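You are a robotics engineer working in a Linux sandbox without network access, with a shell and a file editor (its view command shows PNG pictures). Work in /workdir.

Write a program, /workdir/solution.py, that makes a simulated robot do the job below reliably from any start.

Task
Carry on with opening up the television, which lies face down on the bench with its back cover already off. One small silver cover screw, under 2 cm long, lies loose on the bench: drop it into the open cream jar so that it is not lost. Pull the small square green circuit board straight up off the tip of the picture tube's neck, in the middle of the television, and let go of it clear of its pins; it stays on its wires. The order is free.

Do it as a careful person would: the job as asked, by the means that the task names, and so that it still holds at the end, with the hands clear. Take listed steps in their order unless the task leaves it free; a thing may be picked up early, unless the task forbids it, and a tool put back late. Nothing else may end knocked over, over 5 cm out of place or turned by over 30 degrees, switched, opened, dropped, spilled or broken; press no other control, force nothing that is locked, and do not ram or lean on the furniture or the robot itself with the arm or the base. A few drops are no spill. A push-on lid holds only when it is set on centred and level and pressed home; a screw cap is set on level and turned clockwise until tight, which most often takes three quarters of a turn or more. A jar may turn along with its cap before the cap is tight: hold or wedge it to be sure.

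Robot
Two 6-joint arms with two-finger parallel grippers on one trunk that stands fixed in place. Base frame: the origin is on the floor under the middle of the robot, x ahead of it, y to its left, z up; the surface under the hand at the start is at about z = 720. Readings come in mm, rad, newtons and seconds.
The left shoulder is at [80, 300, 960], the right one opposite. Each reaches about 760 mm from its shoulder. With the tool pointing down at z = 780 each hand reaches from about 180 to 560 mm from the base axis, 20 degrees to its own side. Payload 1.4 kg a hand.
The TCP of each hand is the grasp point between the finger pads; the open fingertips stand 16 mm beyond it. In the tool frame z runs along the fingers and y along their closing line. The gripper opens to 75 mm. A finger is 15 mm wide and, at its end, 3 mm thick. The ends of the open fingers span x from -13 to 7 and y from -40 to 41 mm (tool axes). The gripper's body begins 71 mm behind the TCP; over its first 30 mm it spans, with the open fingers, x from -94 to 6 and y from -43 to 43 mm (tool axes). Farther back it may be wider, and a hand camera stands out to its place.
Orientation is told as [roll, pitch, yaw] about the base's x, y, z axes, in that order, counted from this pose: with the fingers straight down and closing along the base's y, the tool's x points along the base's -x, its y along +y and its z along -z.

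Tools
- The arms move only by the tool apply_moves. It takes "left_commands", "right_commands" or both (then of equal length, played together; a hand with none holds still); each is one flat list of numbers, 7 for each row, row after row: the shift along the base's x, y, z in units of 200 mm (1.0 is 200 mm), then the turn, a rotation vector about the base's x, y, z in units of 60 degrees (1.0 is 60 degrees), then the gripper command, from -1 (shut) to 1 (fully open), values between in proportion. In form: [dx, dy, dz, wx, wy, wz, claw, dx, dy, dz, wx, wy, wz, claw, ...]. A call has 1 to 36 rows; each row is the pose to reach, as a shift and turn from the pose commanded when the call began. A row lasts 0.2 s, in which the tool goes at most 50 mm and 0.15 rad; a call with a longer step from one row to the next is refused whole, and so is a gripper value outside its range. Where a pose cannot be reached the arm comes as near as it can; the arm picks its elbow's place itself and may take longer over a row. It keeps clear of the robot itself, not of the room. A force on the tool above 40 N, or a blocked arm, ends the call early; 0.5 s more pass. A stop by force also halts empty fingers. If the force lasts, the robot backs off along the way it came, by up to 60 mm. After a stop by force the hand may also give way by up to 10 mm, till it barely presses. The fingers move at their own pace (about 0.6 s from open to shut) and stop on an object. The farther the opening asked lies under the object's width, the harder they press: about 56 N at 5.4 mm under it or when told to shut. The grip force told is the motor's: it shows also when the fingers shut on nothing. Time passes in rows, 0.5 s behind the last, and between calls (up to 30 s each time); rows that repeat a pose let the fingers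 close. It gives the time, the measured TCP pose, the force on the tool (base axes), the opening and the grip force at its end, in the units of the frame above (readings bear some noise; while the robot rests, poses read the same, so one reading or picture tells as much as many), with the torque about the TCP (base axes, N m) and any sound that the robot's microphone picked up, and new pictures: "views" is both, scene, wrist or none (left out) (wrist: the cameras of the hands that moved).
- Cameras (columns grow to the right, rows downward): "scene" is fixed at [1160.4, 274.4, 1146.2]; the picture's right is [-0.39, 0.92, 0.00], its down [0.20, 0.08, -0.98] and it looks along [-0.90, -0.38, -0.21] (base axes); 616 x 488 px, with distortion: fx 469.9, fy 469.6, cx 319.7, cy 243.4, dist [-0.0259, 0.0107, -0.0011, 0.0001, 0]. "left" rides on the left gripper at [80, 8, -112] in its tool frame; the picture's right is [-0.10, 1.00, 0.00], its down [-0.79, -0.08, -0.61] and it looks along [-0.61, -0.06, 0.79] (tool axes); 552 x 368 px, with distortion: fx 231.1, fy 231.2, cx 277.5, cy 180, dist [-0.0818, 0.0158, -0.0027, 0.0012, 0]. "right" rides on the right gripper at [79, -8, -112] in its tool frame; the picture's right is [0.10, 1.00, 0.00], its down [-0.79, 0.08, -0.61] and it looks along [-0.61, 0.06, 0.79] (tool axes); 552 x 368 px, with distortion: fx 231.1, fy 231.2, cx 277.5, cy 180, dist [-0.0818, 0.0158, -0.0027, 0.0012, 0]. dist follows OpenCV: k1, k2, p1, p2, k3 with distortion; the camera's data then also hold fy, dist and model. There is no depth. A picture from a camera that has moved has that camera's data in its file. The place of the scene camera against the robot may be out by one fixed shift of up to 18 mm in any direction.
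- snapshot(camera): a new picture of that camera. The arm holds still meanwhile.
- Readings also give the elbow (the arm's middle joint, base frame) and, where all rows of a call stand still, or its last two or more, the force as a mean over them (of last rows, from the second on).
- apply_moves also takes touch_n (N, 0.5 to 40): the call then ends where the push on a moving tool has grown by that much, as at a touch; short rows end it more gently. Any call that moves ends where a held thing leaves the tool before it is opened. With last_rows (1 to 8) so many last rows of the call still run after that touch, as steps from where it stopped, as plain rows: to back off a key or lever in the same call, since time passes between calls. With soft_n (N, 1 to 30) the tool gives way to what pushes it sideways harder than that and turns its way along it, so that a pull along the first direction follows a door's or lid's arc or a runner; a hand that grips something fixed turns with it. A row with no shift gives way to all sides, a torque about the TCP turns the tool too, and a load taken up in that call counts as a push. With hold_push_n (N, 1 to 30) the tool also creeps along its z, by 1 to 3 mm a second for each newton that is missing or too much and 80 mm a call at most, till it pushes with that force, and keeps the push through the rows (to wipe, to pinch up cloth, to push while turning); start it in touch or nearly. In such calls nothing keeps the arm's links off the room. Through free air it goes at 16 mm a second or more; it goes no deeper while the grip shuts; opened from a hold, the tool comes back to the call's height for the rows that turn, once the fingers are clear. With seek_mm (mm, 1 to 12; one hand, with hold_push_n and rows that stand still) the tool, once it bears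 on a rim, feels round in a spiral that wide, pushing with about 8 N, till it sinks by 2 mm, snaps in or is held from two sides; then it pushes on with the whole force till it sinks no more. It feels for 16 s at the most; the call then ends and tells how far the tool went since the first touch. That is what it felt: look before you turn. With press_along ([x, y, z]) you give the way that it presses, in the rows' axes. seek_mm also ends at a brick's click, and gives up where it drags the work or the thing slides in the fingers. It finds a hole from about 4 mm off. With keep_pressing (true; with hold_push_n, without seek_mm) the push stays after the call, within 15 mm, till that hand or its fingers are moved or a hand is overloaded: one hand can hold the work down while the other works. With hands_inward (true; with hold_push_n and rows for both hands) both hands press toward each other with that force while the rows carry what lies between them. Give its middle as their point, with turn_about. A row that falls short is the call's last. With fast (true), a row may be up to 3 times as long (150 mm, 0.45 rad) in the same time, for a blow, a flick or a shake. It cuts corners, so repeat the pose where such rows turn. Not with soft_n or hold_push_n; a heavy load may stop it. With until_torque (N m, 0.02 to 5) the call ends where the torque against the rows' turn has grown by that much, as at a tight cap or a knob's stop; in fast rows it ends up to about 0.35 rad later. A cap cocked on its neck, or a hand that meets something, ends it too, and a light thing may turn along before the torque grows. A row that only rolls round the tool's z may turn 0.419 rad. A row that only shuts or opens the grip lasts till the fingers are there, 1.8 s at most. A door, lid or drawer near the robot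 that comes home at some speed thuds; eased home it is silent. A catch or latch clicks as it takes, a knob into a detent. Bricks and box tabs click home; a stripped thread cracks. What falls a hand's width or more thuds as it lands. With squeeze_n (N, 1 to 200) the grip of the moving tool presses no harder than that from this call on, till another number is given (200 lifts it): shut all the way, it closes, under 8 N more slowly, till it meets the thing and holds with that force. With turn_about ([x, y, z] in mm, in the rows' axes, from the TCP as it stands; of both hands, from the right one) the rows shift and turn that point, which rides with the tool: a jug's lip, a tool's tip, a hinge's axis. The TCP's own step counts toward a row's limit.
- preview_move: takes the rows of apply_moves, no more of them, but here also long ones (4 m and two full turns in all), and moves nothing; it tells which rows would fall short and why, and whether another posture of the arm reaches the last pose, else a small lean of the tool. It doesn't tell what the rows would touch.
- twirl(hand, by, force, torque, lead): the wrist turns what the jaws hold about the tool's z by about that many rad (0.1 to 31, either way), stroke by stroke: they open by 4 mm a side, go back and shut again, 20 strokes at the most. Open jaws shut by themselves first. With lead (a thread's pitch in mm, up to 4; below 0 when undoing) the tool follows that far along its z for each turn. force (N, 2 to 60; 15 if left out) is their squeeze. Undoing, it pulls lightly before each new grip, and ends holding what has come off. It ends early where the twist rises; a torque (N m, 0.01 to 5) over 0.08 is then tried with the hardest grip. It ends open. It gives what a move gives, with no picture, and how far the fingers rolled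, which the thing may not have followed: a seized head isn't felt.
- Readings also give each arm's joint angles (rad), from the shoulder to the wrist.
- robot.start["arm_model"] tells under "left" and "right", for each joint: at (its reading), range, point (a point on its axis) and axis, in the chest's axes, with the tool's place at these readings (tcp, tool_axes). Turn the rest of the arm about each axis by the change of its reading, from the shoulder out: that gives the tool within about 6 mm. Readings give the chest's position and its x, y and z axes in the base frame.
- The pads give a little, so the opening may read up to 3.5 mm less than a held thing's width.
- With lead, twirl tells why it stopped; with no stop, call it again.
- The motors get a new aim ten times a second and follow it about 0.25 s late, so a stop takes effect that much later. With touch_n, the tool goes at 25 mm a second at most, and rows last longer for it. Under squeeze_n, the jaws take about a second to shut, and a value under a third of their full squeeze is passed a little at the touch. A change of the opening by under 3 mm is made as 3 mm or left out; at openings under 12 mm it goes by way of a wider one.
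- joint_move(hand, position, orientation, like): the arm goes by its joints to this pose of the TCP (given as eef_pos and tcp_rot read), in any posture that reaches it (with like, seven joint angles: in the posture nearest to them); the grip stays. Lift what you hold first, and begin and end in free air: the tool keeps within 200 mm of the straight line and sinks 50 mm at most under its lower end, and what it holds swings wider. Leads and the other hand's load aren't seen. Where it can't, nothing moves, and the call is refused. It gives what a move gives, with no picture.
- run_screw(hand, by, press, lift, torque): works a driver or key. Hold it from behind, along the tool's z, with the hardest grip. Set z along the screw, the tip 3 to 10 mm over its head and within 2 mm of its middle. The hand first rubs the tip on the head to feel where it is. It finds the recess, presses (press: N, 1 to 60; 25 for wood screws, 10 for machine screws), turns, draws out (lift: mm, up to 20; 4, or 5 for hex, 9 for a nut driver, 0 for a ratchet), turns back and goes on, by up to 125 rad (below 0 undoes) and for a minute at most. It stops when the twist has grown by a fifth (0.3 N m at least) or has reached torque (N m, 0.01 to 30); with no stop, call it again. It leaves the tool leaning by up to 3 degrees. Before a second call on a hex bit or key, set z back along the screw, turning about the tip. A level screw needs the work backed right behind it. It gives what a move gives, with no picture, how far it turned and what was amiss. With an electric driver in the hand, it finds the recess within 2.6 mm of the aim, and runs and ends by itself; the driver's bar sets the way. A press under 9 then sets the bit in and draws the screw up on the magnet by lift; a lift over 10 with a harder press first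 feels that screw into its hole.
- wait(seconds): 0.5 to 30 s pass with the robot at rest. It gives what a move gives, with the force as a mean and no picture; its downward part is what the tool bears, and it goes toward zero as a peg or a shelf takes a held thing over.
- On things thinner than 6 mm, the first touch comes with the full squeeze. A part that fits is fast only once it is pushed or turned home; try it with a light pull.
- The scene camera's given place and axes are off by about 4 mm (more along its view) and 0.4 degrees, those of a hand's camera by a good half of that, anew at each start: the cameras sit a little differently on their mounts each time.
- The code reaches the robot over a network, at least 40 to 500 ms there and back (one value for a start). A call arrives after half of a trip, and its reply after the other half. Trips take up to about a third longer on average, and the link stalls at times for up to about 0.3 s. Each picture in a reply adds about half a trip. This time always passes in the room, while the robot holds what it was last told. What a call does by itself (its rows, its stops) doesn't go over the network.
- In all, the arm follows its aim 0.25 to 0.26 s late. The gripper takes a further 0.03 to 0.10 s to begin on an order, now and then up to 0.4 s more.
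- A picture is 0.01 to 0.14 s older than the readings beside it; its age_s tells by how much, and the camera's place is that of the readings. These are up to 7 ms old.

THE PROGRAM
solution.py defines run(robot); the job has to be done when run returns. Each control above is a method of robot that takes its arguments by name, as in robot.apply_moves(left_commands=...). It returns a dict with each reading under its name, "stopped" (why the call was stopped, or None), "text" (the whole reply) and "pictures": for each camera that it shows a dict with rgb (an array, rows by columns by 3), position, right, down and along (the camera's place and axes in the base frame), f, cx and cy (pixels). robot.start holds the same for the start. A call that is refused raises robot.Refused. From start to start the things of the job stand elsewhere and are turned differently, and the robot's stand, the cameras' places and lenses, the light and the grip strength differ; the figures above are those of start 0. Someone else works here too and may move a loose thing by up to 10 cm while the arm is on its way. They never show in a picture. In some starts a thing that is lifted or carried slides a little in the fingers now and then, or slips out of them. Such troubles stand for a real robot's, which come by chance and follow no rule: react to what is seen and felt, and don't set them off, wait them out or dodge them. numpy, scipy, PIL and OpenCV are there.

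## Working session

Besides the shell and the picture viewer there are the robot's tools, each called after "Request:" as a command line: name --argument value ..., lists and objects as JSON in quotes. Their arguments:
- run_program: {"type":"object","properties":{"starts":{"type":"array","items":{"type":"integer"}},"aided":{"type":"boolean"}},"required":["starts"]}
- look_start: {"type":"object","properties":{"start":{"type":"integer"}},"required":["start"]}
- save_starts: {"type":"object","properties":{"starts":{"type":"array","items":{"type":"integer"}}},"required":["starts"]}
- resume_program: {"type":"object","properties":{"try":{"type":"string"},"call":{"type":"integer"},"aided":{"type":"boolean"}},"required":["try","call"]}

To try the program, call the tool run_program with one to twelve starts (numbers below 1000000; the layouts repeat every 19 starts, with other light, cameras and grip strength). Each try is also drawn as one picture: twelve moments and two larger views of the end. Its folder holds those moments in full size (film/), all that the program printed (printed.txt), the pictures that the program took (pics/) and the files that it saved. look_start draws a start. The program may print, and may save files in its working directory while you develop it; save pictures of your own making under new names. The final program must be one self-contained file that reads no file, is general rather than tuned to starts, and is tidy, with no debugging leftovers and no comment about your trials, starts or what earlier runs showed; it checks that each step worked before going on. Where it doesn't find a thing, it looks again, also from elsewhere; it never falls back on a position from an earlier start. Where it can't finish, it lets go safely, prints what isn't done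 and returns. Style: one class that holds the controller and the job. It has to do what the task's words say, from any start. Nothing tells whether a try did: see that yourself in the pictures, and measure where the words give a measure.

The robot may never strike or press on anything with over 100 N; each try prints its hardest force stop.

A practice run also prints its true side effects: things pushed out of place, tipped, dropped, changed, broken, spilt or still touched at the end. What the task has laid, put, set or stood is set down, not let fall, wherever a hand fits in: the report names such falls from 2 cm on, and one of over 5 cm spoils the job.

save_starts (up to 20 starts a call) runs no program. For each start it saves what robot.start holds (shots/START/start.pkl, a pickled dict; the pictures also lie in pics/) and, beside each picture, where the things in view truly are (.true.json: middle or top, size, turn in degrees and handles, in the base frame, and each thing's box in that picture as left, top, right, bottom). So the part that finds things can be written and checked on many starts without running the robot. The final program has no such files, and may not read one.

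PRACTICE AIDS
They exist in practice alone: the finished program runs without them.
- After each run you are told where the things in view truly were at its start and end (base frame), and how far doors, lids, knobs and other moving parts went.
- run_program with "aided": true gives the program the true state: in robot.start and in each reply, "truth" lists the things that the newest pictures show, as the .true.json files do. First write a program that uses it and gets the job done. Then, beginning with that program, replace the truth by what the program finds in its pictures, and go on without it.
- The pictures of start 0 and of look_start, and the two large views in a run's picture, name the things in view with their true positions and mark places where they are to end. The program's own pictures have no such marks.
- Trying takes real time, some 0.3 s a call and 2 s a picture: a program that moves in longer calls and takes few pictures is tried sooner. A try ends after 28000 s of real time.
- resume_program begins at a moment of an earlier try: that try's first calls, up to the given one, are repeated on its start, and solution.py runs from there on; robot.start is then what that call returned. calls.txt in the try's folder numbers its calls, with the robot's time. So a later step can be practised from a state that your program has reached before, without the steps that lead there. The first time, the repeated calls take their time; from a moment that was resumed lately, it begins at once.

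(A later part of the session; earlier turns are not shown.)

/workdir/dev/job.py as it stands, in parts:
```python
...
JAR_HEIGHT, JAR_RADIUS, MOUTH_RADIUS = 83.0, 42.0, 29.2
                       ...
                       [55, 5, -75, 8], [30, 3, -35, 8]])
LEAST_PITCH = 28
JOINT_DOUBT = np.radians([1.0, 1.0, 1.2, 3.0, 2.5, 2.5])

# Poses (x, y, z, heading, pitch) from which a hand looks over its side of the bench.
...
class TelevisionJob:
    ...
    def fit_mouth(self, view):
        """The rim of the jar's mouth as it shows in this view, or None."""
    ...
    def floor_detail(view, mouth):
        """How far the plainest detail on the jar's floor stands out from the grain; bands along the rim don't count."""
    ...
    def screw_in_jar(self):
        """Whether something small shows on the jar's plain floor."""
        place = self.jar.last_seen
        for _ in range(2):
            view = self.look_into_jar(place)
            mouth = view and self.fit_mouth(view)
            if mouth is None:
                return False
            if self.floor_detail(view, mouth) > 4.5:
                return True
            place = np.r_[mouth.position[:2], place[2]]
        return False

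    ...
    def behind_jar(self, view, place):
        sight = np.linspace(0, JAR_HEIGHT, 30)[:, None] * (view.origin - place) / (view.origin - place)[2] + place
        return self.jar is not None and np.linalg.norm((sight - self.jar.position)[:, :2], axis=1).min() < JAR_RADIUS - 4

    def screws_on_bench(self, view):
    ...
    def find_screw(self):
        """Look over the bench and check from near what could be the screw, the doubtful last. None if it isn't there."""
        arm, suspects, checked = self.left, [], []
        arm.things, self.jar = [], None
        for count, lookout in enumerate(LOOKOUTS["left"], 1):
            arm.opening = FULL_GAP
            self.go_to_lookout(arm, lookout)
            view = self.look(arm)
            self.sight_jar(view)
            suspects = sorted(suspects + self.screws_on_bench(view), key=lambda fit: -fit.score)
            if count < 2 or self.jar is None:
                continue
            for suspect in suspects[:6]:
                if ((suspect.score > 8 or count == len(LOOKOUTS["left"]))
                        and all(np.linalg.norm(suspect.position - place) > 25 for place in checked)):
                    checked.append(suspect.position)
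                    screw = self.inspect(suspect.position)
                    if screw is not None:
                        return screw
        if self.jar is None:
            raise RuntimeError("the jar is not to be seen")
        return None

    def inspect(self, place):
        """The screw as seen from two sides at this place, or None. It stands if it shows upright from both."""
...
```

View /workdir/dev/a.png

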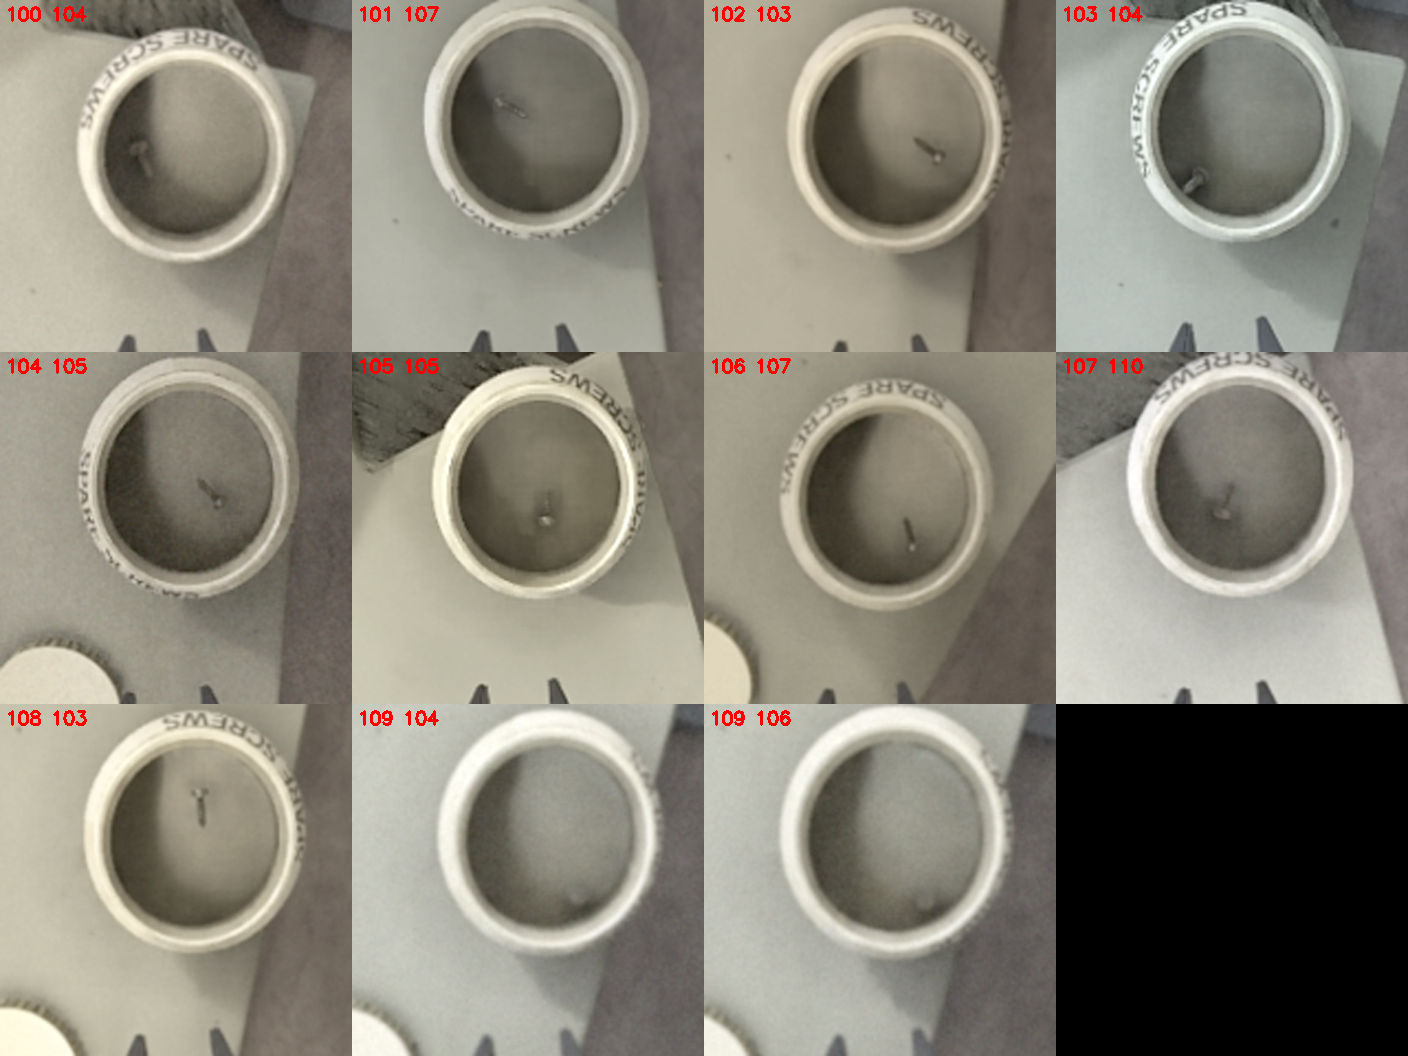

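```bash
cd /workdir/dev; cat vis.py; cat harness.py; cat > t18.py <<'E'
import glob,json,cv2,numpy as np,os
from job import *
J=TelevisionJob.__new__(TelevisionJob);J.left=SimpleNamespace(bench=720.)
for run in sorted(glob.glob('../runs/0[01]*')):
    fs=sorted(glob.glob(run+'/pics/*_left.json'))
    for f in fs:
        j=json.load(open(f))
        if j['along'][2]<-0.85 and j['position'][2]>950 and int(os.path.basename(f)[:3])>5:
            rgb=cv2.imread(f[:-5]+'.png')[...,::-1]
            v=SimpleNamespace(rgb=rgb,grey=rgb.mean(2),dist=np.array(j['dist'],float),lens=np.array([[j['f'],0,j['cx']],[0,j['fy'],j['cy']],[0,0,1.]]),origin=np.array(j['position']),axes=np.array([j['right'],j['down'],j['along']]))
            m=J.fit_mouth(v)
            if m is not None and np.linalg.norm((m.position-v.origin)[:2])<45:
                print(f[8:],'%.2f'%m.share,(m.position-v.origin).round(),'%.1f'%J.floor_detail(v,m))
E
python3 t18.py
```

```text
import pickle,numpy as np,cv2,sys
from scipy.spatial.transform import Rotation as Rot
np.set_printoptions(precision=2,suppress=True,linewidth=170)
def KD(p): return np.array([[p['f'],0,p['cx']],[0,p['fy'],p['cy']],[0,0,1.]]),np.array(p['dist'],float)
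def axes(p): return np.array([p['right'],p['down'],p['along']])
def proj(p,X):
    K,D=KD(p);Xc=(np.atleast_2d(X)-p['position'])@axes(p).T
    return cv2.projectPoints(Xc.astype(float),np.zeros(3),np.zeros(3),K,D)[0][:,0]
def pics(run,cam=None):
    out=[]
    for t,r in pickle.load(open(f'{run}/log.pkl','rb')):
        for c,p in (r.get('pictures') or {}).items():
            if cam in(None,c): out.append((t,c,p,r))
    return out
def grid(ims,n):
    h=max(i.shape[0] for i in ims);w=max(i.shape[1] for i in ims)
    ims=[np.pad(i,((0,h-i.shape[0]),(0,w-i.shape[1]),(0,0))) for i in ims]
    while len(ims)%n: ims.append(np.zeros_like(ims[0]))
    return np.vstack([np.hstack(ims[i:i+n]) for i in range(0,len(ims),n)])


# ---- dev harness
import pickle
np.set_printoptions(precision=1, suppress=True, linewidth=200)
class Proxy:
    def __init__(s, robot):
        s.r = robot; s.start = robot.start; s.Refused = robot.Refused; s.log = [('start', robot.start)]; s.truth = {}; s.last = dict(robot.start); s.tag = ''
        s.note(robot.start)
    def note(s, rep):
        for t in rep.get('truth', []) or []:
            if isinstance(t, dict) and 'centre' in t: s.truth[t['name']] = t
    def __getattr__(s, n):
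        def f(**k):
            rep = getattr(s.r, n)(**k); s.note(rep); s.last.update(rep)
            s.log.append((s.tag, {k: v for k, v in (dict(s.last) if n == 'snapshot' else rep).items() if k not in ('left', 'right', 'scene')}))
            h = [l for l in rep.get('text', '').split('\n') if l.startswith('heard')]
            if h: print('  #%d' % (len(s.log) - 1), s.tag, h)
            return rep
        return f
VERBOSE = True; LOW = True
class Dev(TelevisionJob):
    def T(s, n):
        t = s.robot.truth.get(n); return np.array(t['centre']) if t else np.full(3, np.nan)
    def record(s, arm, thing, view, found):
        r = super().record(arm, thing, view, found)
        kind = 'board' if found.height is None else 'jar' if found.height[0] > 50 else 'screw'
        if r is not thing and thing is not None: print('  NEW', kind, r.position - thing.position)
        if VERBOSE and kind == 'screw': print(' %s%d' % ('U' if found.upright else 'L', found.heading % 180), end='')
        return r
    def lower(s, arm, point, goal, step):
        n = len(s.robot.log); r = super().lower(arm, point, goal, step); tcp, tool = s.pose(arm)
        if VERBOSE and r > 3: print('  lower', s.robot.tag, tcp + tool @ point - goal, 'steps', len(s.robot.log) - n, 'z %.0f' % tcp[2], 'F', s.readings[arm.name + '_ft_force'])
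        return r
    def grip(s, arm, opening):
        super().grip(arm, opening)
        if opening == 0: print('  #%d grip' % (len(s.robot.log) - 1), s.gap(arm), s.readings[arm.name + '_grip_force'])
    def pull_board(s):
        n = len(s.robot.log)
        try: super().pull_board()
        finally:
            F = np.array([r['right_ft_force'] for t, r in s.robot.log[n:]]); print('  pull', len(F), F[F[:, 2].argmin()])
    def plan_pickup(s, place, lie=None):
        r = super().plan_pickup(place, lie)
        if r is None: print('  no plan', place); return r
        h, f = r
        if VERBOSE and s.robot.tag != 'inspect': print('  plan', place, lie and round(lie), 'az %.0f pitch %.0f' % (h, np.degrees(np.arccos(-f[2, 2]))), 'room %.0f' % s.clearance(np.r_[place[:2], 723] - f @ PINCH, f))
        return h, f
    def floor_detail(s, view, mouth):
        r = super().floor_detail(view, mouth); print('  in jar %.1f' % r); return r
    def fit_mouth(s, view):
        m = super().fit_mouth(view); tcp, tool = s.pose(s.left)
        if s.robot.tag == 'drop_screw' and tcp[2] < s.jar.position[2] + 25: print('  mouth', m and (m.position - tcp - tool @ PINCH), m and '%.2f %.2f' % (m.share, s.bright_ring(view, s.left.bench + JAR_HEIGHT)[1]))
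        return m
    def shift(s, arm, *a, **k):
        super().shift(arm, *a, **k)
        if 'hold_push_n' in k:
            tcp, tool = s.pose(arm); p = tcp + tool @ PINCH; w = s.screw; d = w.last_seen - w.seen_from
            g = w.last_seen + d / d[2] * (p[2] - PINCH_HEIGHT + w.height[0] - w.last_seen[2])
            print('   touch dz %.1f Fz %.0f err' % (g[2] - w.last_seen[2], s.readings['left_ft_force'][2]), ((g - p) @ yawed(heading_of(tool[:, 2])))[:2])
            if LOW: s.look(arm)
    def settle_on_screw(s, screw):
        s.screw = screw; super().settle_on_screw(screw)
    slips = 0
    def pick_screw(s, screw):
        super().pick_screw(screw)
        if s.slips < SLIPS:
            s.slips += 1; a = s.left; rs = np.random.RandomState(int(s.readings['t'] * 10))
            tcp, tool = s.pose(a); to = np.r_[screw.position[:2] + rs.uniform(-1, 1, 2) * 15, rs.uniform(770, 840)]
            s.move(a, to, tool); s.grip(a, 25); s.grip(a, 0); s.rise(a, 860); s.check_screw_held()
    def remove_board(s):
        if not SKIP_BOARD: return super().remove_board()
        s.seat = s.find_board()
SLIPS = 2; SKIP_BOARD = True
def tagged(name):
    f = getattr(Dev, name)
    def g(s, *a, **k):
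        old = s.robot.tag; s.robot.tag = name
        try: return f(s, *a, **k)
        finally: s.robot.tag = old
    setattr(Dev, name, g)
for n in 'find_board take_board pull_board lay_board_aside find_screw inspect pick_screw settle_on_screw drop_screw look_into_jar withdraw'.split(): tagged(n)
def run(robot):
    p = Proxy(robot); j = Dev(p)
    try: j.run()
    finally:
        pickle.dump(p.log, open('log.pkl', 'wb')); print('t', p.last['t'], 'calls', len(p.log))
009_start21/pics/116_left.json 0.73 [   6.   -2. -187.] 14.4
009_start22/pics/102_left.json 0.85 [   1.   11. -190.] 11.0
009_start26/pics/108_left.json 0.83 [  -4.   -4. -194.] 9.6
009_start30/pics/115_left.json 0.88 [ -11.   14. -200.] 11.0
009_start33/pics/117_left.json 0.71 [  -3.   16. -189.] 12.2
009_start34/pics/114_left.json 0.81 [  -9.   -2. -185.] 13.7
009_start36/pics/105_left.json 0.79 [  -8.   -8. -187.] 10.0
009_start39/pics/101_left.json 0.77 [  -5.    0. -186.] 12.9
010_start41/pics/045_left.json 0.77 [  -0.    5. -166.] 2.2
010_start41/pics/086_left.json 0.77 [  -1.    4. -169.] 2.5
010_start41/pics/130_left.json 0.77 [  -1.   10. -190.] 10.5
010_start41/pics/132_left.json 0.79 [  -1.    6. -180.] 8.9
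010_start41/pics/143_left.json 0.81 [  -0.    9. -181.] 11.7
010_start41/pics/159_left.json 0.79 [  -4.    7. -181.] 12.0
010_start45/pics/044_left.json 0.85 [  10.   -4. -188.] 2.4
010_start50/pics/043_left.json 0.56 [  12.    1. -162.] 6.4
010_start50/pics/125_left.json 0.75 [   0.   -1. -191.] 2.5
010_start50/pics/158_left.json 0.96 [   0.   -0. -193.] 3.5
010_start55/pics/047_left.json 0.62 [  -3.    2. -186.] 2.4
010_start55/pics/069_left.json 0.77 [  -7.   -9. -179.] 2.7
010_start55/pics/090_left.json 0.79 [  -7.  -11. -177.] 3.1
010_start55/pics/111_left.json 0.77 [  -8.  -10. -182.] 3.2
010_start55/pics/128_left.json 0.77 [  -7.  -12. -180.] 3.5
011_start60/pics/104_left.json 0.79 [  -2.    6. -186.] 9.4
011_start61/pics/102_left.json 0.79 [   0.    2. -189.] 14.8
011_start62/pics/103_left.json 0.79 [ -11.   10. -187.] 9.4
011_start63/pics/105_left.json 1.00 [   1.    1. -196.] 12.5
012_start72/pics/166_left.json 0.79 [ -16.    1. -190.] 12.2
013_start66/pics/128_left.json 0.81 [  -1.   12. -193.] 12.1
013_start69/pics/131_left.json 0.81 [   9.    4. -191.] 5.9
013_start69/pics/133_left.json 0.75 [   7.    2. -176.] 4.7
014_start64/pics/145_left.json 0.81 [ -10.    1. -190.] 8.2
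014_start66/pics/141_left.json 0.83 [  -1.   13. -191.] 5.5
014_start69/pics/157_left.json 0.85 [   4.    7. -194.] 5.3
017_start64/pics/187_left.json 0.83 [  -9.    0. -192.] 11.4
017_start64/pics/189_left.json 0.85 [  -9.    0. -192.] 9.8
017_start64/pics/192_left.json 0.83 [  -9.    0. -192.] 9.7
017_start64/pics/194_left.json 0.83 [  -9.    0. -192.] 11.6
017_start72/pics/184_left.json 0.85 [ -15.    4. -193.] 18.5
017_start72/pics/186_left.json 0.81 [ -15.    3. -193.] 19.0
017_start72/pics/189_left.json 0.83 [ -15.    3. -193.] 19.3
017_start72/pics/191_left.json 0.88 [ -15.    3. -193.] 18.6
017_start73/pics/194_left.json 0.65 [  12.    4. -187.] 4.0
017_start73/pics/196_left.json 0.69 [  11.    6. -193.] 6.2
017_start73/pics/198_left.json 0.75 [  12.    5. -196.] 6.1
017_start73/pics/200_left.json 0.65 [  10.    6. -187.] 7.1
019_start100/pics/104_left.json 0.90 [  -4.   10. -194.] 8.9
019_start101/pics/107_left.json 1.00 [  -1.    1. -194.] 7.9
019_start102/pics/103_left.json 0.48 [  -8.   -1. -181.] 17.9
019_start103/pics/104_left.json 0.81 [  11.    2. -189.] 10.5
019_start104/pics/105_left.json 0.79 [   3.    7. -189.] 8.6
019_start105/pics/105_left.json 0.98 [  13.   12. -201.] 14.9
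019_start106/pics/107_left.json 0.81 [ -12.   13. -191.] 17.4
019_start107/pics/110_left.json 1.00 [   2.   -1. -193.] 8.6
019_start108/pics/103_left.json 0.79 [  11.   -1. -188.] 17.0
019_start109/pics/104_left.json 0.79 [ -11.   16. -184.] 4.3
019_start109/pics/106_left.json 0.77 [ -11.   10. -176.] 3.9
```

```bash
cd /workdir/dev; python3 - <<'E'
s=open('job.py').read()
def rep(a,b):
    global s
    assert s.count(a)==1,(a,s.count(a))
    s=s.replace(a,b)
rep('''LEAST_PITCH = 28
JOINT_DOUBT = np.radians([1.0, 1.0, 1.2, 3.0, 2.5, 2.5])
''','''
# The least lean of the fingers at the screw and the jar (degrees), and how far each joint may be off its reading.
LEAST_PITCH = 28
JOINT_DOUBT = np.radians([1.0, 1.0, 1.2, 3.0, 2.5, 2.5])
''')
rep('''        sight = np.linspace(0, JAR_HEIGHT, 30)[:, None] * (view.origin - place) / (view.origin - place)[2] + place
        return self.jar is not None and np.linalg.norm((sight - self.jar.position)[:, :2], axis=1).min() < JAR_RADIUS - 4
''','''        if self.jar is None:
            return False
        sight = np.linspace(0, JAR_HEIGHT, 30)[:, None] * (view.origin - place) / (view.origin - place)[2] + place
        return np.linalg.norm((sight - self.jar.position)[:, :2], axis=1).min() < JAR_RADIUS - 4
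''')
rep('''"""Look over the bench and check from near what could be the screw, the doubtful last. None if it isn't there."""''',
    '''"""Look over the bench and check from near what could be the screw, the doubtful last; None if nothing is."""''')
rep('self.floor_detail(view, mouth) > 4.5','self.floor_detail(view, mouth) > 4')
open('job.py','w').write(s)
E
cp job.py job_v4.py; cp job.py ../solution.py; awk 'length>120{print FILENAME": "FNR}' job.py
python3 - <<'E'
import ast,re,collections
src=open('/workdir/solution.py').read();t=ast.parse(src)
words=collections.Counter(re.findall(r'[A-Za-z_]\w*',src))
for n in ast.walk(t):
    if isinstance(n,ast.FunctionDef):
        if words[n.name]<2: print('unused def',n.name)
        st={x.id for x in ast.walk(n) if isinstance(x,ast.Name) and isinstance(x.ctx,ast.Store)}|{a.arg for a in n.args.args}
        ld={x.id for x in ast.walk(n) if isinstance(x,ast.Name) and isinstance(x.ctx,ast.Load)}
        if st-ld-{'_'}: print(n.name,st-ld-{'_'})
    if isinstance(n,(ast.Import,ast.ImportFrom)):
        for a in n.names:
            if words[a.asname or a.name]<2: print('unused import',a.name)
for n in t.body:
    if isinstance(n,ast.Assign):
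        for x in ast.walk(n):
            if isinstance(x,ast.Name) and isinstance(x.ctx,ast.Store) and words[x.id]<2: print('unused',x.id)
for n in ast.walk(t):
    if isinstance(n,ast.keyword) and n.arg and words[n.arg]<2: print('kw once',n.arg)
E
```

```text
unused def __init__
kw once loss
kw once f_scale
kw once views
kw once borderValue
kw once hold_push_n
kw once press_along
kw once max_nfev
kw once indexing
kw once aweights
```

Request:
run_program --starts '[110,111,112,113,114,115,116,117,118,5003,77123,400207]'

```text
start 110: the program ran to its end; ended at 162 s after 83 calls; force stops 0; side effects: none; picture: runs/021_start110/film.png
truly, at the start (base frame, mm): screw jar top [481.0, 277.0, 724.0], turned 36.0 degrees; tube neck board middle [507.0, -234.0, 987.0], turned -104.0 degrees; cream plastic jar middle [481.0, 277.0, 761.0], turned 36.0 degrees; cross-head screwdriver middle [229.0, -143.0, 733.0], turned 69.0 degrees; tube television middle [526.0, -239.0, 878.0], turned -104.0 degrees; glue tube middle [186.0, -475.0, 734.0], turned -70.0 degrees; jar lid middle [601.0, 318.0, 727.0], turned -135.0 degrees; red battery middle [250.0, -507.0, 725.0], turned 28.0 degrees; neck board wires middle [586.0, -264.0, 979.0]; insulating tape roll middle [303.0, -564.0, 729.0], turned -135.0 degrees; paper tape roll middle [239.0, -574.0, 726.0], turned -115.0 degrees; blue mains tester middle [700.0, 183.0, 727.0], turned -132.0 degrees
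truly, at the end (base frame, mm): cover screw middle [475.0, 283.0, 727.0], turned -14.0 degrees; screw jar top [481.0, 277.0, 724.0], turned 36.0 degrees; tube neck board middle [614.0, -95.0, 843.0], turned -154.0 degrees; cream plastic jar middle [481.0, 277.0, 761.0], turned 36.0 degrees; neck board wires middle [622.0, -196.0, 930.0]; jar lid middle [601.0, 318.0, 727.0], turned -135.0 degrees; tube television middle [526.0, -239.0, 878.0], turned -104.0 degrees; blue mains tester middle [700.0, 183.0, 727.0], turned -132.0 degrees; cross-head screwdriver middle [229.0, -143.0, 733.0], turned 69.0 degrees
truly, parts that move: yellow notebook cover turns from 0 (shut) to 180 (open) degrees: -0 at the start, -0 to -0 on the way, -0 at the end; blue notebook cover turns from 0 (shut) to 180 (open) degrees: -0 at the start, -0 to -0 on the way, -0 at the end

start 111: the program ran to its end; ended at 135 s after 88 calls; force stops 0; side effects: none; picture: runs/021_start111/film.png
truly, at the start (base frame, mm): cover screw middle [650.0, 85.0, 728.0], turned -45.0 degrees; screw jar top [449.0, 141.0, 724.0], turned 24.0 degrees; tube neck board middle [577.0, -305.0, 987.0], turned -104.0 degrees; cross-head screwdriver middle [299.0, -213.0, 733.0], turned 69.0 degrees; cream plastic jar middle [449.0, 141.0, 761.0], turned 24.0 degrees; tube television middle [597.0, -310.0, 878.0], turned -104.0 degrees; neck board wires middle [657.0, -335.0, 979.0]; jar lid middle [672.0, 247.0, 727.0], turned -135.0 degrees; glue tube middle [257.0, -546.0, 734.0], turned -70.0 degrees; red battery middle [321.0, -577.0, 725.0], turned 28.0 degrees; long circuit board middle [209.0, -568.0, 731.0], turned 168.0 degrees; insulating tape roll middle [374.0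, -635.0, 729.0], turned -135.0 degrees; broken circuit board middle [170.0, -597.0, 736.0], turned 37.0 degrees; terminal circuit board middle [87.0, -512.0, 731.0], turned -41.0 degrees
truly, at the end (base frame, mm): cover screw middle [454.0, 129.0, 727.0], turned -14.0 degrees; screw jar top [449.0, 141.0, 724.0], turned 24.0 degrees; tube neck board middle [665.0, -171.0, 851.0], turned -146.0 degrees; cream plastic jar middle [449.0, 141.0, 761.0], turned 24.0 degrees; jar lid middle [672.0, 247.0, 727.0], turned -135.0 degrees; neck board wires middle [685.0, -270.0, 933.0]; tube television middle [597.0, -310.0, 878.0], turned -104.0 degrees
truly, parts that move: yellow notebook cover turns from 0 (shut) to 180 (open) degrees: -0 at the start, -0 to -0 on the way, -0 at the end; blue notebook cover turns from 0 (shut) to 180 (open) degrees: -0 at the start, -0 to -0 on the way, -0 at the end; timer start key slides from 0 (shut) to 2 (open) mm: -0 at the start, -0 to -0 on the way, -0 at the end; timer second key slides from 0 (shut) to 2 (open) mm: -0 at the start, -0 to -0 on the way, -0 at the end; timer minute key slides from 0 (shut) to 2 (open) mm: -0 at the start, -0 to -0 on the way, -0 at the end

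start 112: the program ran to its end; ended at 131 s after 85 calls; force stops 0; side effects: none; picture: runs/021_start112/film.png
truly, at the start (base frame, mm): cover screw middle [650.0, 156.0, 728.0], turned -45.0 degrees; tube neck board middle [577.0, -234.0, 987.0], turned -104.0 degrees; cream plastic jar middle [484.0, 236.0, 761.0], turned -29.0 degrees; cross-head screwdriver middle [299.0, -143.0, 733.0], turned 69.0 degrees; tube television middle [597.0, -239.0, 878.0], turned -104.0 degrees; amber lighter middle [210.0, -331.0, 725.0], turned 71.0 degrees; charger circuit board middle [224.0, -446.0, 730.0], turned -160.0 degrees; glue tube middle [257.0, -475.0, 734.0], turned -70.0 degrees; red battery middle [321.0, -507.0, 725.0], turned 28.0 degrees; neck board wires middle [657.0, -264.0, 979.0]; insulating tape roll middle [374.0, -564.0, 729.0], turned -135.0 degrees; long circuit board middle [209.0, -498.0, 731.0], turned 168.0 degrees; jar lid middle [672.0, 318.0, 727.0], turned -135.0 degrees; paper tape roll middle [309.0, -574.0, 726.0], turned -115.0 degrees; hot-melt glue stick middle [186.0, -517.0, 725.0], turned 108.0 degrees; terminal circuit board middle [87.0, -442.0, 731.0], turned -41.0 degrees
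truly, at the end (base frame, mm): cover screw middle [494.0, 231.0, 727.0], turned 37.0 degrees; screw jar top [484.0, 236.0, 724.0], turned -29.0 degrees; tube neck board middle [659.0, -100.0, 852.0], turned -144.0 degrees; cream plastic jar middle [484.0, 236.0, 761.0], turned -29.0 degrees; jar lid middle [672.0, 318.0, 727.0], turned -135.0 degrees; neck board wires middle [683.0, -200.0, 933.0]; tube television middle [597.0, -239.0, 878.0], turned -104.0 degrees; cross-head screwdriver middle [299.0, -143.0, 733.0], turned 69.0 degrees; amber lighter middle [210.0, -331.0, 725.0], turned 71.0 degrees
truly, parts that move: yellow notebook cover turns from 0 (shut) to 180 (open) degrees: -0 at the start, -0 to -0 on the way, -0 at the end; blue notebook cover turns from 0 (shut) to 180 (open) degrees: -0 at the start, -0 to -0 on the way, -0 at the end

start 113: the program ran to its end; ended at 134 s after 87 calls; force stops 0; side effects: none; picture: runs/021_start113/film.png
truly, at the start (base frame, mm): cover screw middle [580.0, 156.0, 728.0], turned -45.0 degrees; tube neck board middle [507.0, -234.0, 987.0], turned -104.0 degrees; cream plastic jar middle [434.0, 266.0, 761.0], turned -39.0 degrees; cross-head screwdriver middle [229.0, -143.0, 733.0], turned 69.0 degrees; tube television middle [526.0, -239.0, 878.0], turned -104.0 degrees; glue tube middle [186.0, -475.0, 734.0], turned -70.0 degrees; jar lid middle [601.0, 318.0, 727.0], turned -135.0 degrees; red battery middle [250.0, -507.0, 725.0], turned 28.0 degrees; neck board wires middle [586.0, -264.0, 979.0]; long circuit board middle [139.0, -498.0, 731.0], turned 168.0 degrees; insulating tape roll middle [303.0, -564.0, 729.0], turned -135.0 degrees; paper tape roll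 middle [239.0, -574.0, 726.0], turned -115.0 degrees; blue mains tester middle [700.0, 183.0, 727.0], turned -132.0 degrees
truly, at the end (base frame, mm): cover screw middle [430.0, 273.0, 727.0], turned -129.0 degrees; screw jar top [434.0, 266.0, 724.0], turned -39.0 degrees; tube neck board middle [611.0, -96.0, 845.0], turned -152.0 degrees; cream plastic jar middle [434.0, 266.0, 761.0], turned -39.0 degrees; jar lid middle [601.0, 318.0, 727.0], turned -135.0 degrees; neck board wires middle [621.0, -197.0, 931.0]; tube television middle [526.0, -239.0, 878.0], turned -104.0 degrees; blue mains tester middle [700.0, 183.0, 727.0], turned -132.0 degrees; cross-head screwdriver middle [229.0, -143.0, 733.0], turned 69.0 degrees
truly, parts that move: yellow notebook cover turns from 0 (shut) to 180 (open) degrees: -0 at the start, -0 to -0 on the way, -0 at the end; blue notebook cover turns from 0 (shut) to 180 (open) degrees: -0 at the start, -0 to -0 on the way, -0 at the end

start 114: the program ran to its end; ended at 140 s after 86 calls; force stops 0; side effects: none; picture: runs/021_start114/film.png
truly, at the start (base frame, mm): cover screw middle [615.0, 49.0, 728.0], turned -45.0 degrees; screw jar top [477.0, 151.0, 724.0], turned -130.0 degrees; tube neck board middle [542.0, -340.0, 987.0], turned -104.0 degrees; tube television middle [561.0, -345.0, 878.0], turned -104.0 degrees; cream plastic jar middle [477.0, 151.0, 761.0], turned -130.0 degrees; cross-head screwdriver middle [264.0, -249.0, 733.0], turned 69.0 degrees; neck board wires middle [621.0, -370.0, 979.0]; jar lid middle [636.0, 212.0, 727.0], turned -135.0 degrees; blue mains tester middle [735.0, 77.0, 727.0], turned -132.0 degrees
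truly, at the end (base frame, mm): cover screw middle [484.0, 150.0, 727.0], turned -108.0 degrees; screw jar top [477.0, 151.0, 724.0], turned -130.0 degrees; tube neck board middle [622.0, -206.0, 852.0], turned -143.0 degrees; cream plastic jar middle [477.0, 151.0, 761.0], turned -130.0 degrees; neck board wires middle [647.0, -306.0, 933.0]; jar lid middle [636.0, 212.0, 727.0], turned -135.0 degrees; tube television middle [561.0, -345.0, 878.0], turned -104.0 degrees; cross-head screwdriver middle [264.0, -249.0, 733.0], turned 69.0 degrees
truly, parts that move: yellow notebook cover turns from 0 (shut) to 180 (open) degrees: -0 at the start, -0 to -0 on the way, -0 at the end; blue notebook cover turns from 0 (shut) to 180 (open) degrees: -0 at the start, -0 to -0 on the way, -0 at the end

start 115: the program ran to its end; ended at 125 s after 86 calls; force stops 0; side effects: none; picture: runs/021_start115/film.png
truly, at the start (base frame, mm): cover screw middle [544.0, 120.0, 728.0], turned -45.0 degrees; tube neck board middle [471.0, -270.0, 987.0], turned -104.0 degrees; cream plastic jar middle [433.0, 261.0, 761.0], turned -36.0 degrees; tube television middle [491.0, -274.0, 878.0], turned -104.0 degrees; cross-head screwdriver middle [193.0, -178.0, 733.0], turned 69.0 degrees; jar lid middle [566.0, 283.0, 727.0], turned -135.0 degrees; neck board wires middle [551.0, -299.0, 979.0]; charger circuit board middle [118.0, -481.0, 730.0], turned -160.0 degrees; glue tube middle [151.0, -510.0, 734.0], turned -70.0 degrees; red battery middle [215.0, -542.0, 725.0], turned 28.0 degrees; insulating tape roll middle [268.0, -599.0, 729.0], turned -135.0 degrees; glue tube cap middle [94.0, -531.0, 745.0], turned -70.0 degrees; long circuit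 board middle [103.0, -533.0, 731.0], turned 168.0 degrees; blue mains tester middle [664.0, 148.0, 727.0], turned -132.0 degrees; paper tape roll middle [203.0, -609.0, 726.0], turned -115.0 degrees; hot-melt glue stick middle [80.0, -552.0, 725.0], turned 108.0 degrees
truly, at the end (base frame, mm): cover screw middle [427.0, 270.0, 727.0], turned -8.0 degrees; screw jar top [433.0, 261.0, 724.0], turned -36.0 degrees; tube neck board middle [553.0, -138.0, 853.0], turned -143.0 degrees; cream plastic jar middle [433.0, 261.0, 761.0], turned -36.0 degrees; neck board wires middle [576.0, -237.0, 933.0]; jar lid middle [566.0, 283.0, 727.0], turned -135.0 degrees; tube television middle [491.0, -274.0, 878.0], turned -104.0 degrees; blue mains tester middle [664.0, 148.0, 727.0], turned -132.0 degrees
truly, parts that move: yellow notebook cover turns from 0 (shut) to 180 (open) degrees: -0 at the start, -0 to -0 on the way, -0 at the end; blue notebook cover turns from 0 (shut) to 180 (open) degrees: -0 at the start, -0 to -0 on the way, -0 at the end

start 116: the program ran to its end; ended at 131 s after 81 calls; force stops 0; side effects: none; picture: runs/021_start116/film.png
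truly, at the start (base frame, mm): cover screw middle [650.0, 156.0, 728.0], turned -45.0 degrees; tube neck board middle [577.0, -234.0, 987.0], turned -104.0 degrees; cream plastic jar middle [452.0, 230.0, 761.0], turned -129.0 degrees; cross-head screwdriver middle [299.0, -143.0, 733.0], turned 69.0 degrees; tube television middle [597.0, -239.0, 878.0], turned -104.0 degrees; amber lighter middle [210.0, -331.0, 725.0], turned 71.0 degrees; charger circuit board middle [224.0, -446.0, 730.0], turned -160.0 degrees; glue tube middle [257.0, -475.0, 734.0], turned -70.0 degrees; red battery middle [321.0, -507.0, 725.0], turned 28.0 degrees; neck board wires middle [657.0, -264.0, 979.0]; insulating tape roll middle [374.0, -564.0, 729.0], turned -135.0 degrees; glue tube cap middle [200.0, -496.0, 745.0], turned -70.0 degrees; jar lid middle [672.0, 318.0, 727.0], turned -135.0 degrees; long circuit board middle [209.0, -498.0, 731.0], turned 168.0 degrees; paper tape roll middle [309.0, -574.0, 726.0], turned -115.0 degrees; hot-melt glue stick middle [186.0, -517.0, 725.0], turned 108.0 degrees
truly, at the end (base frame, mm): cover screw middle [452.0, 225.0, 727.0], turned -107.0 degrees; screw jar top [452.0, 230.0, 724.0], turned -129.0 degrees; tube neck board middle [660.0, -101.0, 852.0], turned -142.0 degrees; cream plastic jar middle [452.0, 230.0, 761.0], turned -129.0 degrees; jar lid middle [672.0, 318.0, 727.0], turned -135.0 degrees; neck board wires middle [683.0, -200.0, 933.0]; tube television middle [597.0, -239.0, 878.0], turned -104.0 degrees; cross-head screwdriver middle [299.0, -143.0, 733.0], turned 69.0 degrees; amber lighter middle [210.0, -331.0, 725.0], turned 71.0 degrees
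truly, parts that move: yellow notebook cover turns from 0 (shut) to 180 (open) degrees: -0 at the start, -0 to -0 on the way, -0 at the end; blue notebook cover turns from 0 (shut) to 180 (open) degrees: -0 at the start, -0 to -0 on the way, -0 at the end

start 117: the program ran to its end; ended at 142 s after 87 calls; force stops 0; side effects: none; picture: runs/021_start117/film.png
truly, at the start (base frame, mm): screw jar top [517.0, 217.0, 724.0], turned 76.0 degrees; tube neck board middle [577.0, -305.0, 987.0], turned -104.0 degrees; cross-head screwdriver middle [299.0, -213.0, 733.0], turned 69.0 degrees; cream plastic jar middle [517.0, 217.0, 761.0], turned 76.0 degrees; tube television middle [597.0, -310.0, 878.0], turned -104.0 degrees; neck board wires middle [657.0, -335.0, 979.0]; glue tube middle [257.0, -546.0, 734.0], turned -70.0 degrees; jar lid middle [672.0, 247.0, 727.0], turned -135.0 degrees; red battery middle [321.0, -577.0, 725.0], turned 28.0 degrees; insulating tape roll middle [374.0, -635.0, 729.0], turned -135.0 degrees
truly, at the end (base frame, mm): cover screw middle [518.0, 227.0, 727.0], turned 7.0 degrees; screw jar top [517.0, 217.0, 724.0], turned 76.0 degrees; tube neck board middle [654.0, -173.0, 852.0], turned -139.0 degrees; cream plastic jar middle [517.0, 217.0, 761.0], turned 76.0 degrees; neck board wires middle [682.0, -272.0, 932.0]; jar lid middle [672.0, 247.0, 727.0], turned -135.0 degrees; tube television middle [597.0, -310.0, 878.0], turned -104.0 degrees; cross-head screwdriver middle [299.0, -213.0, 733.0], turned 69.0 degrees
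truly, parts that move: yellow notebook cover turns from 0 (shut) to 180 (open) degrees: -0 at the start, -0 to -0 on the way, -0 at the end; timer start key slides from 0 (shut) to 2 (open) mm: -0 at the start, -0 to -0 on the way, -0 at the end; blue notebook cover turns from 0 (shut) to 180 (open) degrees: -0 at the start, -0 to -0 on the way, -0 at the end; timer second key slides from 0 (shut) to 2 (open) mm: -0 at the start, -0 to -0 on the way, -0 at the end; timer minute key slides from 0 (shut) to 2 (open) mm: -0 at the start, -0 to -0 on the way, -0 at the end

start 118: the program ran to its end; ended at 130 s after 85 calls; force stops 0; side effects: none; picture: runs/021_start118/film.png
truly, at the start (base frame, mm): cover screw middle [650.0, 85.0, 728.0], turned -45.0 degrees; screw jar top [507.0, 180.0, 724.0], turned -114.0 degrees; tube neck board middle [577.0, -305.0, 987.0], turned -104.0 degrees; cross-head screwdriver middle [299.0, -213.0, 733.0], turned 69.0 degrees; cream plastic jar middle [507.0, 180.0, 761.0], turned -114.0 degrees; tube television middle [597.0, -310.0, 878.0], turned -104.0 degrees; amber lighter middle [210.0, -402.0, 725.0], turned 71.0 degrees; neck board wires middle [657.0, -335.0, 979.0]; charger circuit board middle [224.0, -516.0, 730.0], turned -160.0 degrees; jar lid middle [672.0, 247.0, 727.0], turned -135.0 degrees; glue tube middle [257.0, -546.0, 734.0], turned -70.0 degrees; red battery middle [321.0, -577.0, 725.0], turned 28.0 degrees; insulating tape roll middle [374.0, -635.0, 729.0], turned -135.0 degrees; paper tape roll middle [309.0, -644.0, 726.0], turned -115.0 degrees
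truly, at the end (base frame, mm): cover screw middle [517.0, 171.0, 727.0], turned -101.0 degrees; screw jar top [507.0, 180.0, 724.0], turned -114.0 degrees; tube neck board middle [662.0, -170.0, 851.0], turned -145.0 degrees; cream plastic jar middle [507.0, 180.0, 761.0], turned -114.0 degrees; neck board wires middle [685.0, -269.0, 934.0]; jar lid middle [672.0, 247.0, 727.0], turned -135.0 degrees; tube television middle [597.0, -310.0, 878.0], turned -104.0 degrees; cross-head screwdriver middle [299.0, -213.0, 733.0], turned 69.0 degrees
truly, parts that move: yellow notebook cover turns from 0 (shut) to 180 (open) degrees: -0 at the start, -0 to -0 on the way, -0 at the end; blue notebook cover turns from 0 (shut) to 180 (open) degrees: -0 at the start, -0 to -0 on the way, -0 at the end

start 5003: the program ran to its end; ended at 149 s after 87 calls; force stops 0; side effects: none; picture: runs/021_start5003/film.png
truly, at the start (base frame, mm): cover screw middle [615.0, 49.0, 728.0], turned -45.0 degrees; screw jar top [449.0, 136.0, 724.0], turned 122.0 degrees; tube neck board middle [542.0, -340.0, 987.0], turned -104.0 degrees; tube television middle [561.0, -345.0, 878.0], turned -104.0 degrees; cream plastic jar middle [449.0, 136.0, 761.0], turned 122.0 degrees; cross-head screwdriver middle [264.0, -249.0, 733.0], turned 69.0 degrees; neck board wires middle [621.0, -370.0, 979.0]; jar lid middle [636.0, 212.0, 727.0], turned -135.0 degrees; amber lighter middle [174.0, -437.0, 725.0], turned 71.0 degrees; charger circuit board middle [188.0, -552.0, 730.0], turned -160.0 degrees; glue tube middle [222.0, -581.0, 734.0], turned -70.0 degrees; hot-melt glue stick middle [151.0, -623.0, 725.0], turned 108.0 degrees; blue mains tester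 middle [735.0, 77.0, 727.0], turned -132.0 degrees
truly, at the end (base frame, mm): cover screw middle [455.0, 125.0, 727.0], turned -21.0 degrees; screw jar top [449.0, 136.0, 724.0], turned 122.0 degrees; tube neck board middle [625.0, -209.0, 853.0], turned -143.0 degrees; cream plastic jar middle [449.0, 136.0, 761.0], turned 122.0 degrees; neck board wires middle [648.0, -307.0, 933.0]; jar lid middle [636.0, 212.0, 727.0], turned -135.0 degrees; tube television middle [561.0, -345.0, 878.0], turned -104.0 degrees; cross-head screwdriver middle [264.0, -249.0, 733.0], turned 69.0 degrees
truly, parts that move: yellow notebook cover turns from 0 (shut) to 180 (open) degrees: -0 at the start, -0 to -0 on the way, -0 at the end; blue notebook cover turns from 0 (shut) to 180 (open) degrees: -0 at the start, -0 to -0 on the way, -0 at the end; timer start key slides from 0 (shut) to 2 (open) mm: -0 at the start, -0 to -0 on the way, -0 at the end; timer second key slides from 0 (shut) to 2 (open) mm: -0 at the start, -0 to -0 on the way, -0 at the end; timer minute key slides from 0 (shut) to 2 (open) mm: -0 at the start, -0 to -0 on the way, -0 at the end

start 77123: the program ran to its end; ended at 143 s after 84 calls; force stops 0; side effects: none; picture: runs/021_start77123/film.png
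truly, at the start (base frame, mm): cover screw middle [650.0, 156.0, 728.0], turned -45.0 degrees; screw jar top [452.0, 230.0, 724.0], turned -129.0 degrees; tube neck board middle [577.0, -234.0, 987.0], turned -104.0 degrees; cream plastic jar middle [452.0, 230.0, 761.0], turned -129.0 degrees; cross-head screwdriver middle [299.0, -143.0, 733.0], turned 69.0 degrees; tube television middle [597.0, -239.0, 878.0], turned -104.0 degrees; glue tube middle [257.0, -475.0, 734.0], turned -70.0 degrees; red battery middle [321.0, -507.0, 725.0], turned 28.0 degrees; neck board wires middle [657.0, -264.0, 979.0]; insulating tape roll middle [374.0, -564.0, 729.0], turned -135.0 degrees; jar lid middle [672.0, 318.0, 727.0], turned -135.0 degrees; long circuit board middle [209.0, -498.0, 731.0], turned 168.0 degrees; paper tape roll middle [309.0, -574.0, 726.0], turned -115.0 degrees; broken circuit board middle [170.0, -527.0, 736.0], turned 37.0 degrees; terminal circuit board middle [87.0, -442.0, 731.0], turned -41.0 degrees; blue mains tester middle [770.0, 183.0, 727.0], turned -132.0 degrees
truly, at the end (base frame, mm): cover screw middle [458.0, 234.0, 727.0], turned -38.0 degrees; screw jar top [452.0, 230.0, 724.0], turned -129.0 degrees; tube neck board middle [656.0, -101.0, 852.0], turned -140.0 degrees; cream plastic jar middle [452.0, 230.0, 761.0], turned -129.0 degrees; jar lid middle [672.0, 318.0, 727.0], turned -135.0 degrees; neck board wires middle [682.0, -201.0, 933.0]; tube television middle [597.0, -239.0, 878.0], turned -104.0 degrees; cross-head screwdriver middle [299.0, -143.0, 733.0], turned 69.0 degrees
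truly, parts that move: yellow notebook cover turns from 0 (shut) to 180 (open) degrees: -0 at the start, -0 to -0 on the way, -0 at the end; timer start key slides from 0 (shut) to 2 (open) mm: -0 at the start, -0 to -0 on the way, -0 at the end; blue notebook cover turns from 0 (shut) to 180 (open) degrees: -0 at the start, -0 to -0 on the way, -0 at the end; timer second key slides from 0 (shut) to 2 (open) mm: -0 at the start, -0 to -0 on the way, -0 at the end

start 400207: the program ran to its end; ended at 133 s after 84 calls; force stops 0; side effects: none; picture: runs/021_start400207/film.png
truly, at the start (base frame, mm): cover screw middle [615.0, 49.0, 728.0], turned -45.0 degrees; screw jar top [415.0, 88.0, 724.0], turned -131.0 degrees; tube neck board middle [542.0, -340.0, 987.0], turned -104.0 degrees; tube television middle [561.0, -345.0, 878.0], turned -104.0 degrees; cross-head screwdriver middle [264.0, -249.0, 733.0], turned 69.0 degrees; cream plastic jar middle [415.0, 88.0, 761.0], turned -131.0 degrees; neck board wires middle [621.0, -370.0, 979.0]; jar lid middle [636.0, 212.0, 727.0], turned -135.0 degrees; amber lighter middle [174.0, -437.0, 725.0], turned 71.0 degrees; charger circuit board middle [188.0, -552.0, 730.0], turned -160.0 degrees; glue tube middle [222.0, -581.0, 734.0], turned -70.0 degrees; hot-melt glue stick middle [151.0, -623.0, 725.0], turned 108.0 degrees; blue mains tester middle [735.0, 77.0, 727.0], turned -132.0 degrees
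truly, at the end (base frame, mm): cover screw middle [424.0, 90.0, 727.0], turned -97.0 degrees; screw jar top [415.0, 88.0, 724.0], turned -131.0 degrees; tube neck board middle [615.0, -212.0, 855.0], turned -141.0 degrees; cream plastic jar middle [415.0, 88.0, 761.0], turned -131.0 degrees; neck board wires middle [644.0, -309.0, 934.0]; jar lid middle [636.0, 212.0, 727.0], turned -135.0 degrees; tube television middle [561.0, -345.0, 878.0], turned -104.0 degrees; cross-head screwdriver middle [264.0, -249.0, 733.0], turned 69.0 degrees
truly, parts that move: yellow notebook cover turns from 0 (shut) to 180 (open) degrees: -0 at the start, -0 to -0 on the way, -0 at the end; blue notebook cover turns from 0 (shut) to 180 (open) degrees: -0 at the start, -0 to -0 on the way, -0 at the end; timer start key slides from 0 (shut) to 2 (open) mm: -0 at the start, -0 to -0 on the way, -0 at the end; timer second key slides from 0 (shut) to 2 (open) mm: -0 at the start, -0 to -0 on the way, -0 at the end; timer minute key slides from 0 (shut) to 2 (open) mm: -0 at the start, -0 to -0 on the way, -0 at the end
```

View /workdir/runs/021_start110/film.png

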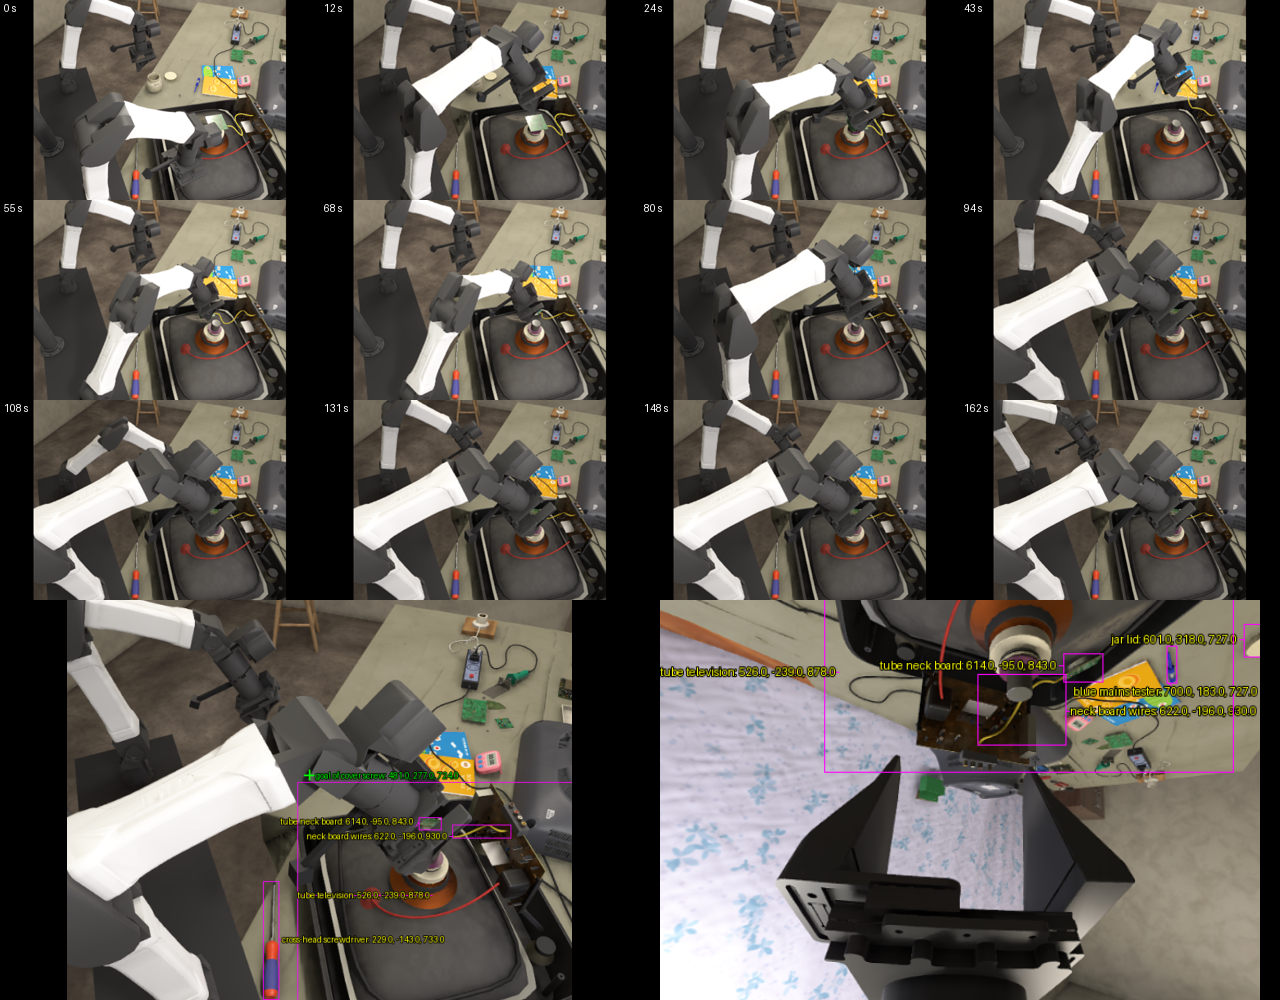

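```bash
cd /workdir; wc -c runs/021_*/printed.txt
```

```text
0 runs/021_start110/printed.txt
0 runs/021_start111/printed.txt
0 runs/021_start112/printed.txt
0 runs/021_start113/printed.txt
0 runs/021_start114/printed.txt
0 runs/021_start115/printed.txt
0 runs/021_start116/printed.txt
0 runs/021_start117/printed.txt
0 runs/021_start118/printed.txt
0 runs/021_start400207/printed.txt
0 runs/021_start5003/printed.txt
0 runs/021_start77123/printed.txt
0 total
```

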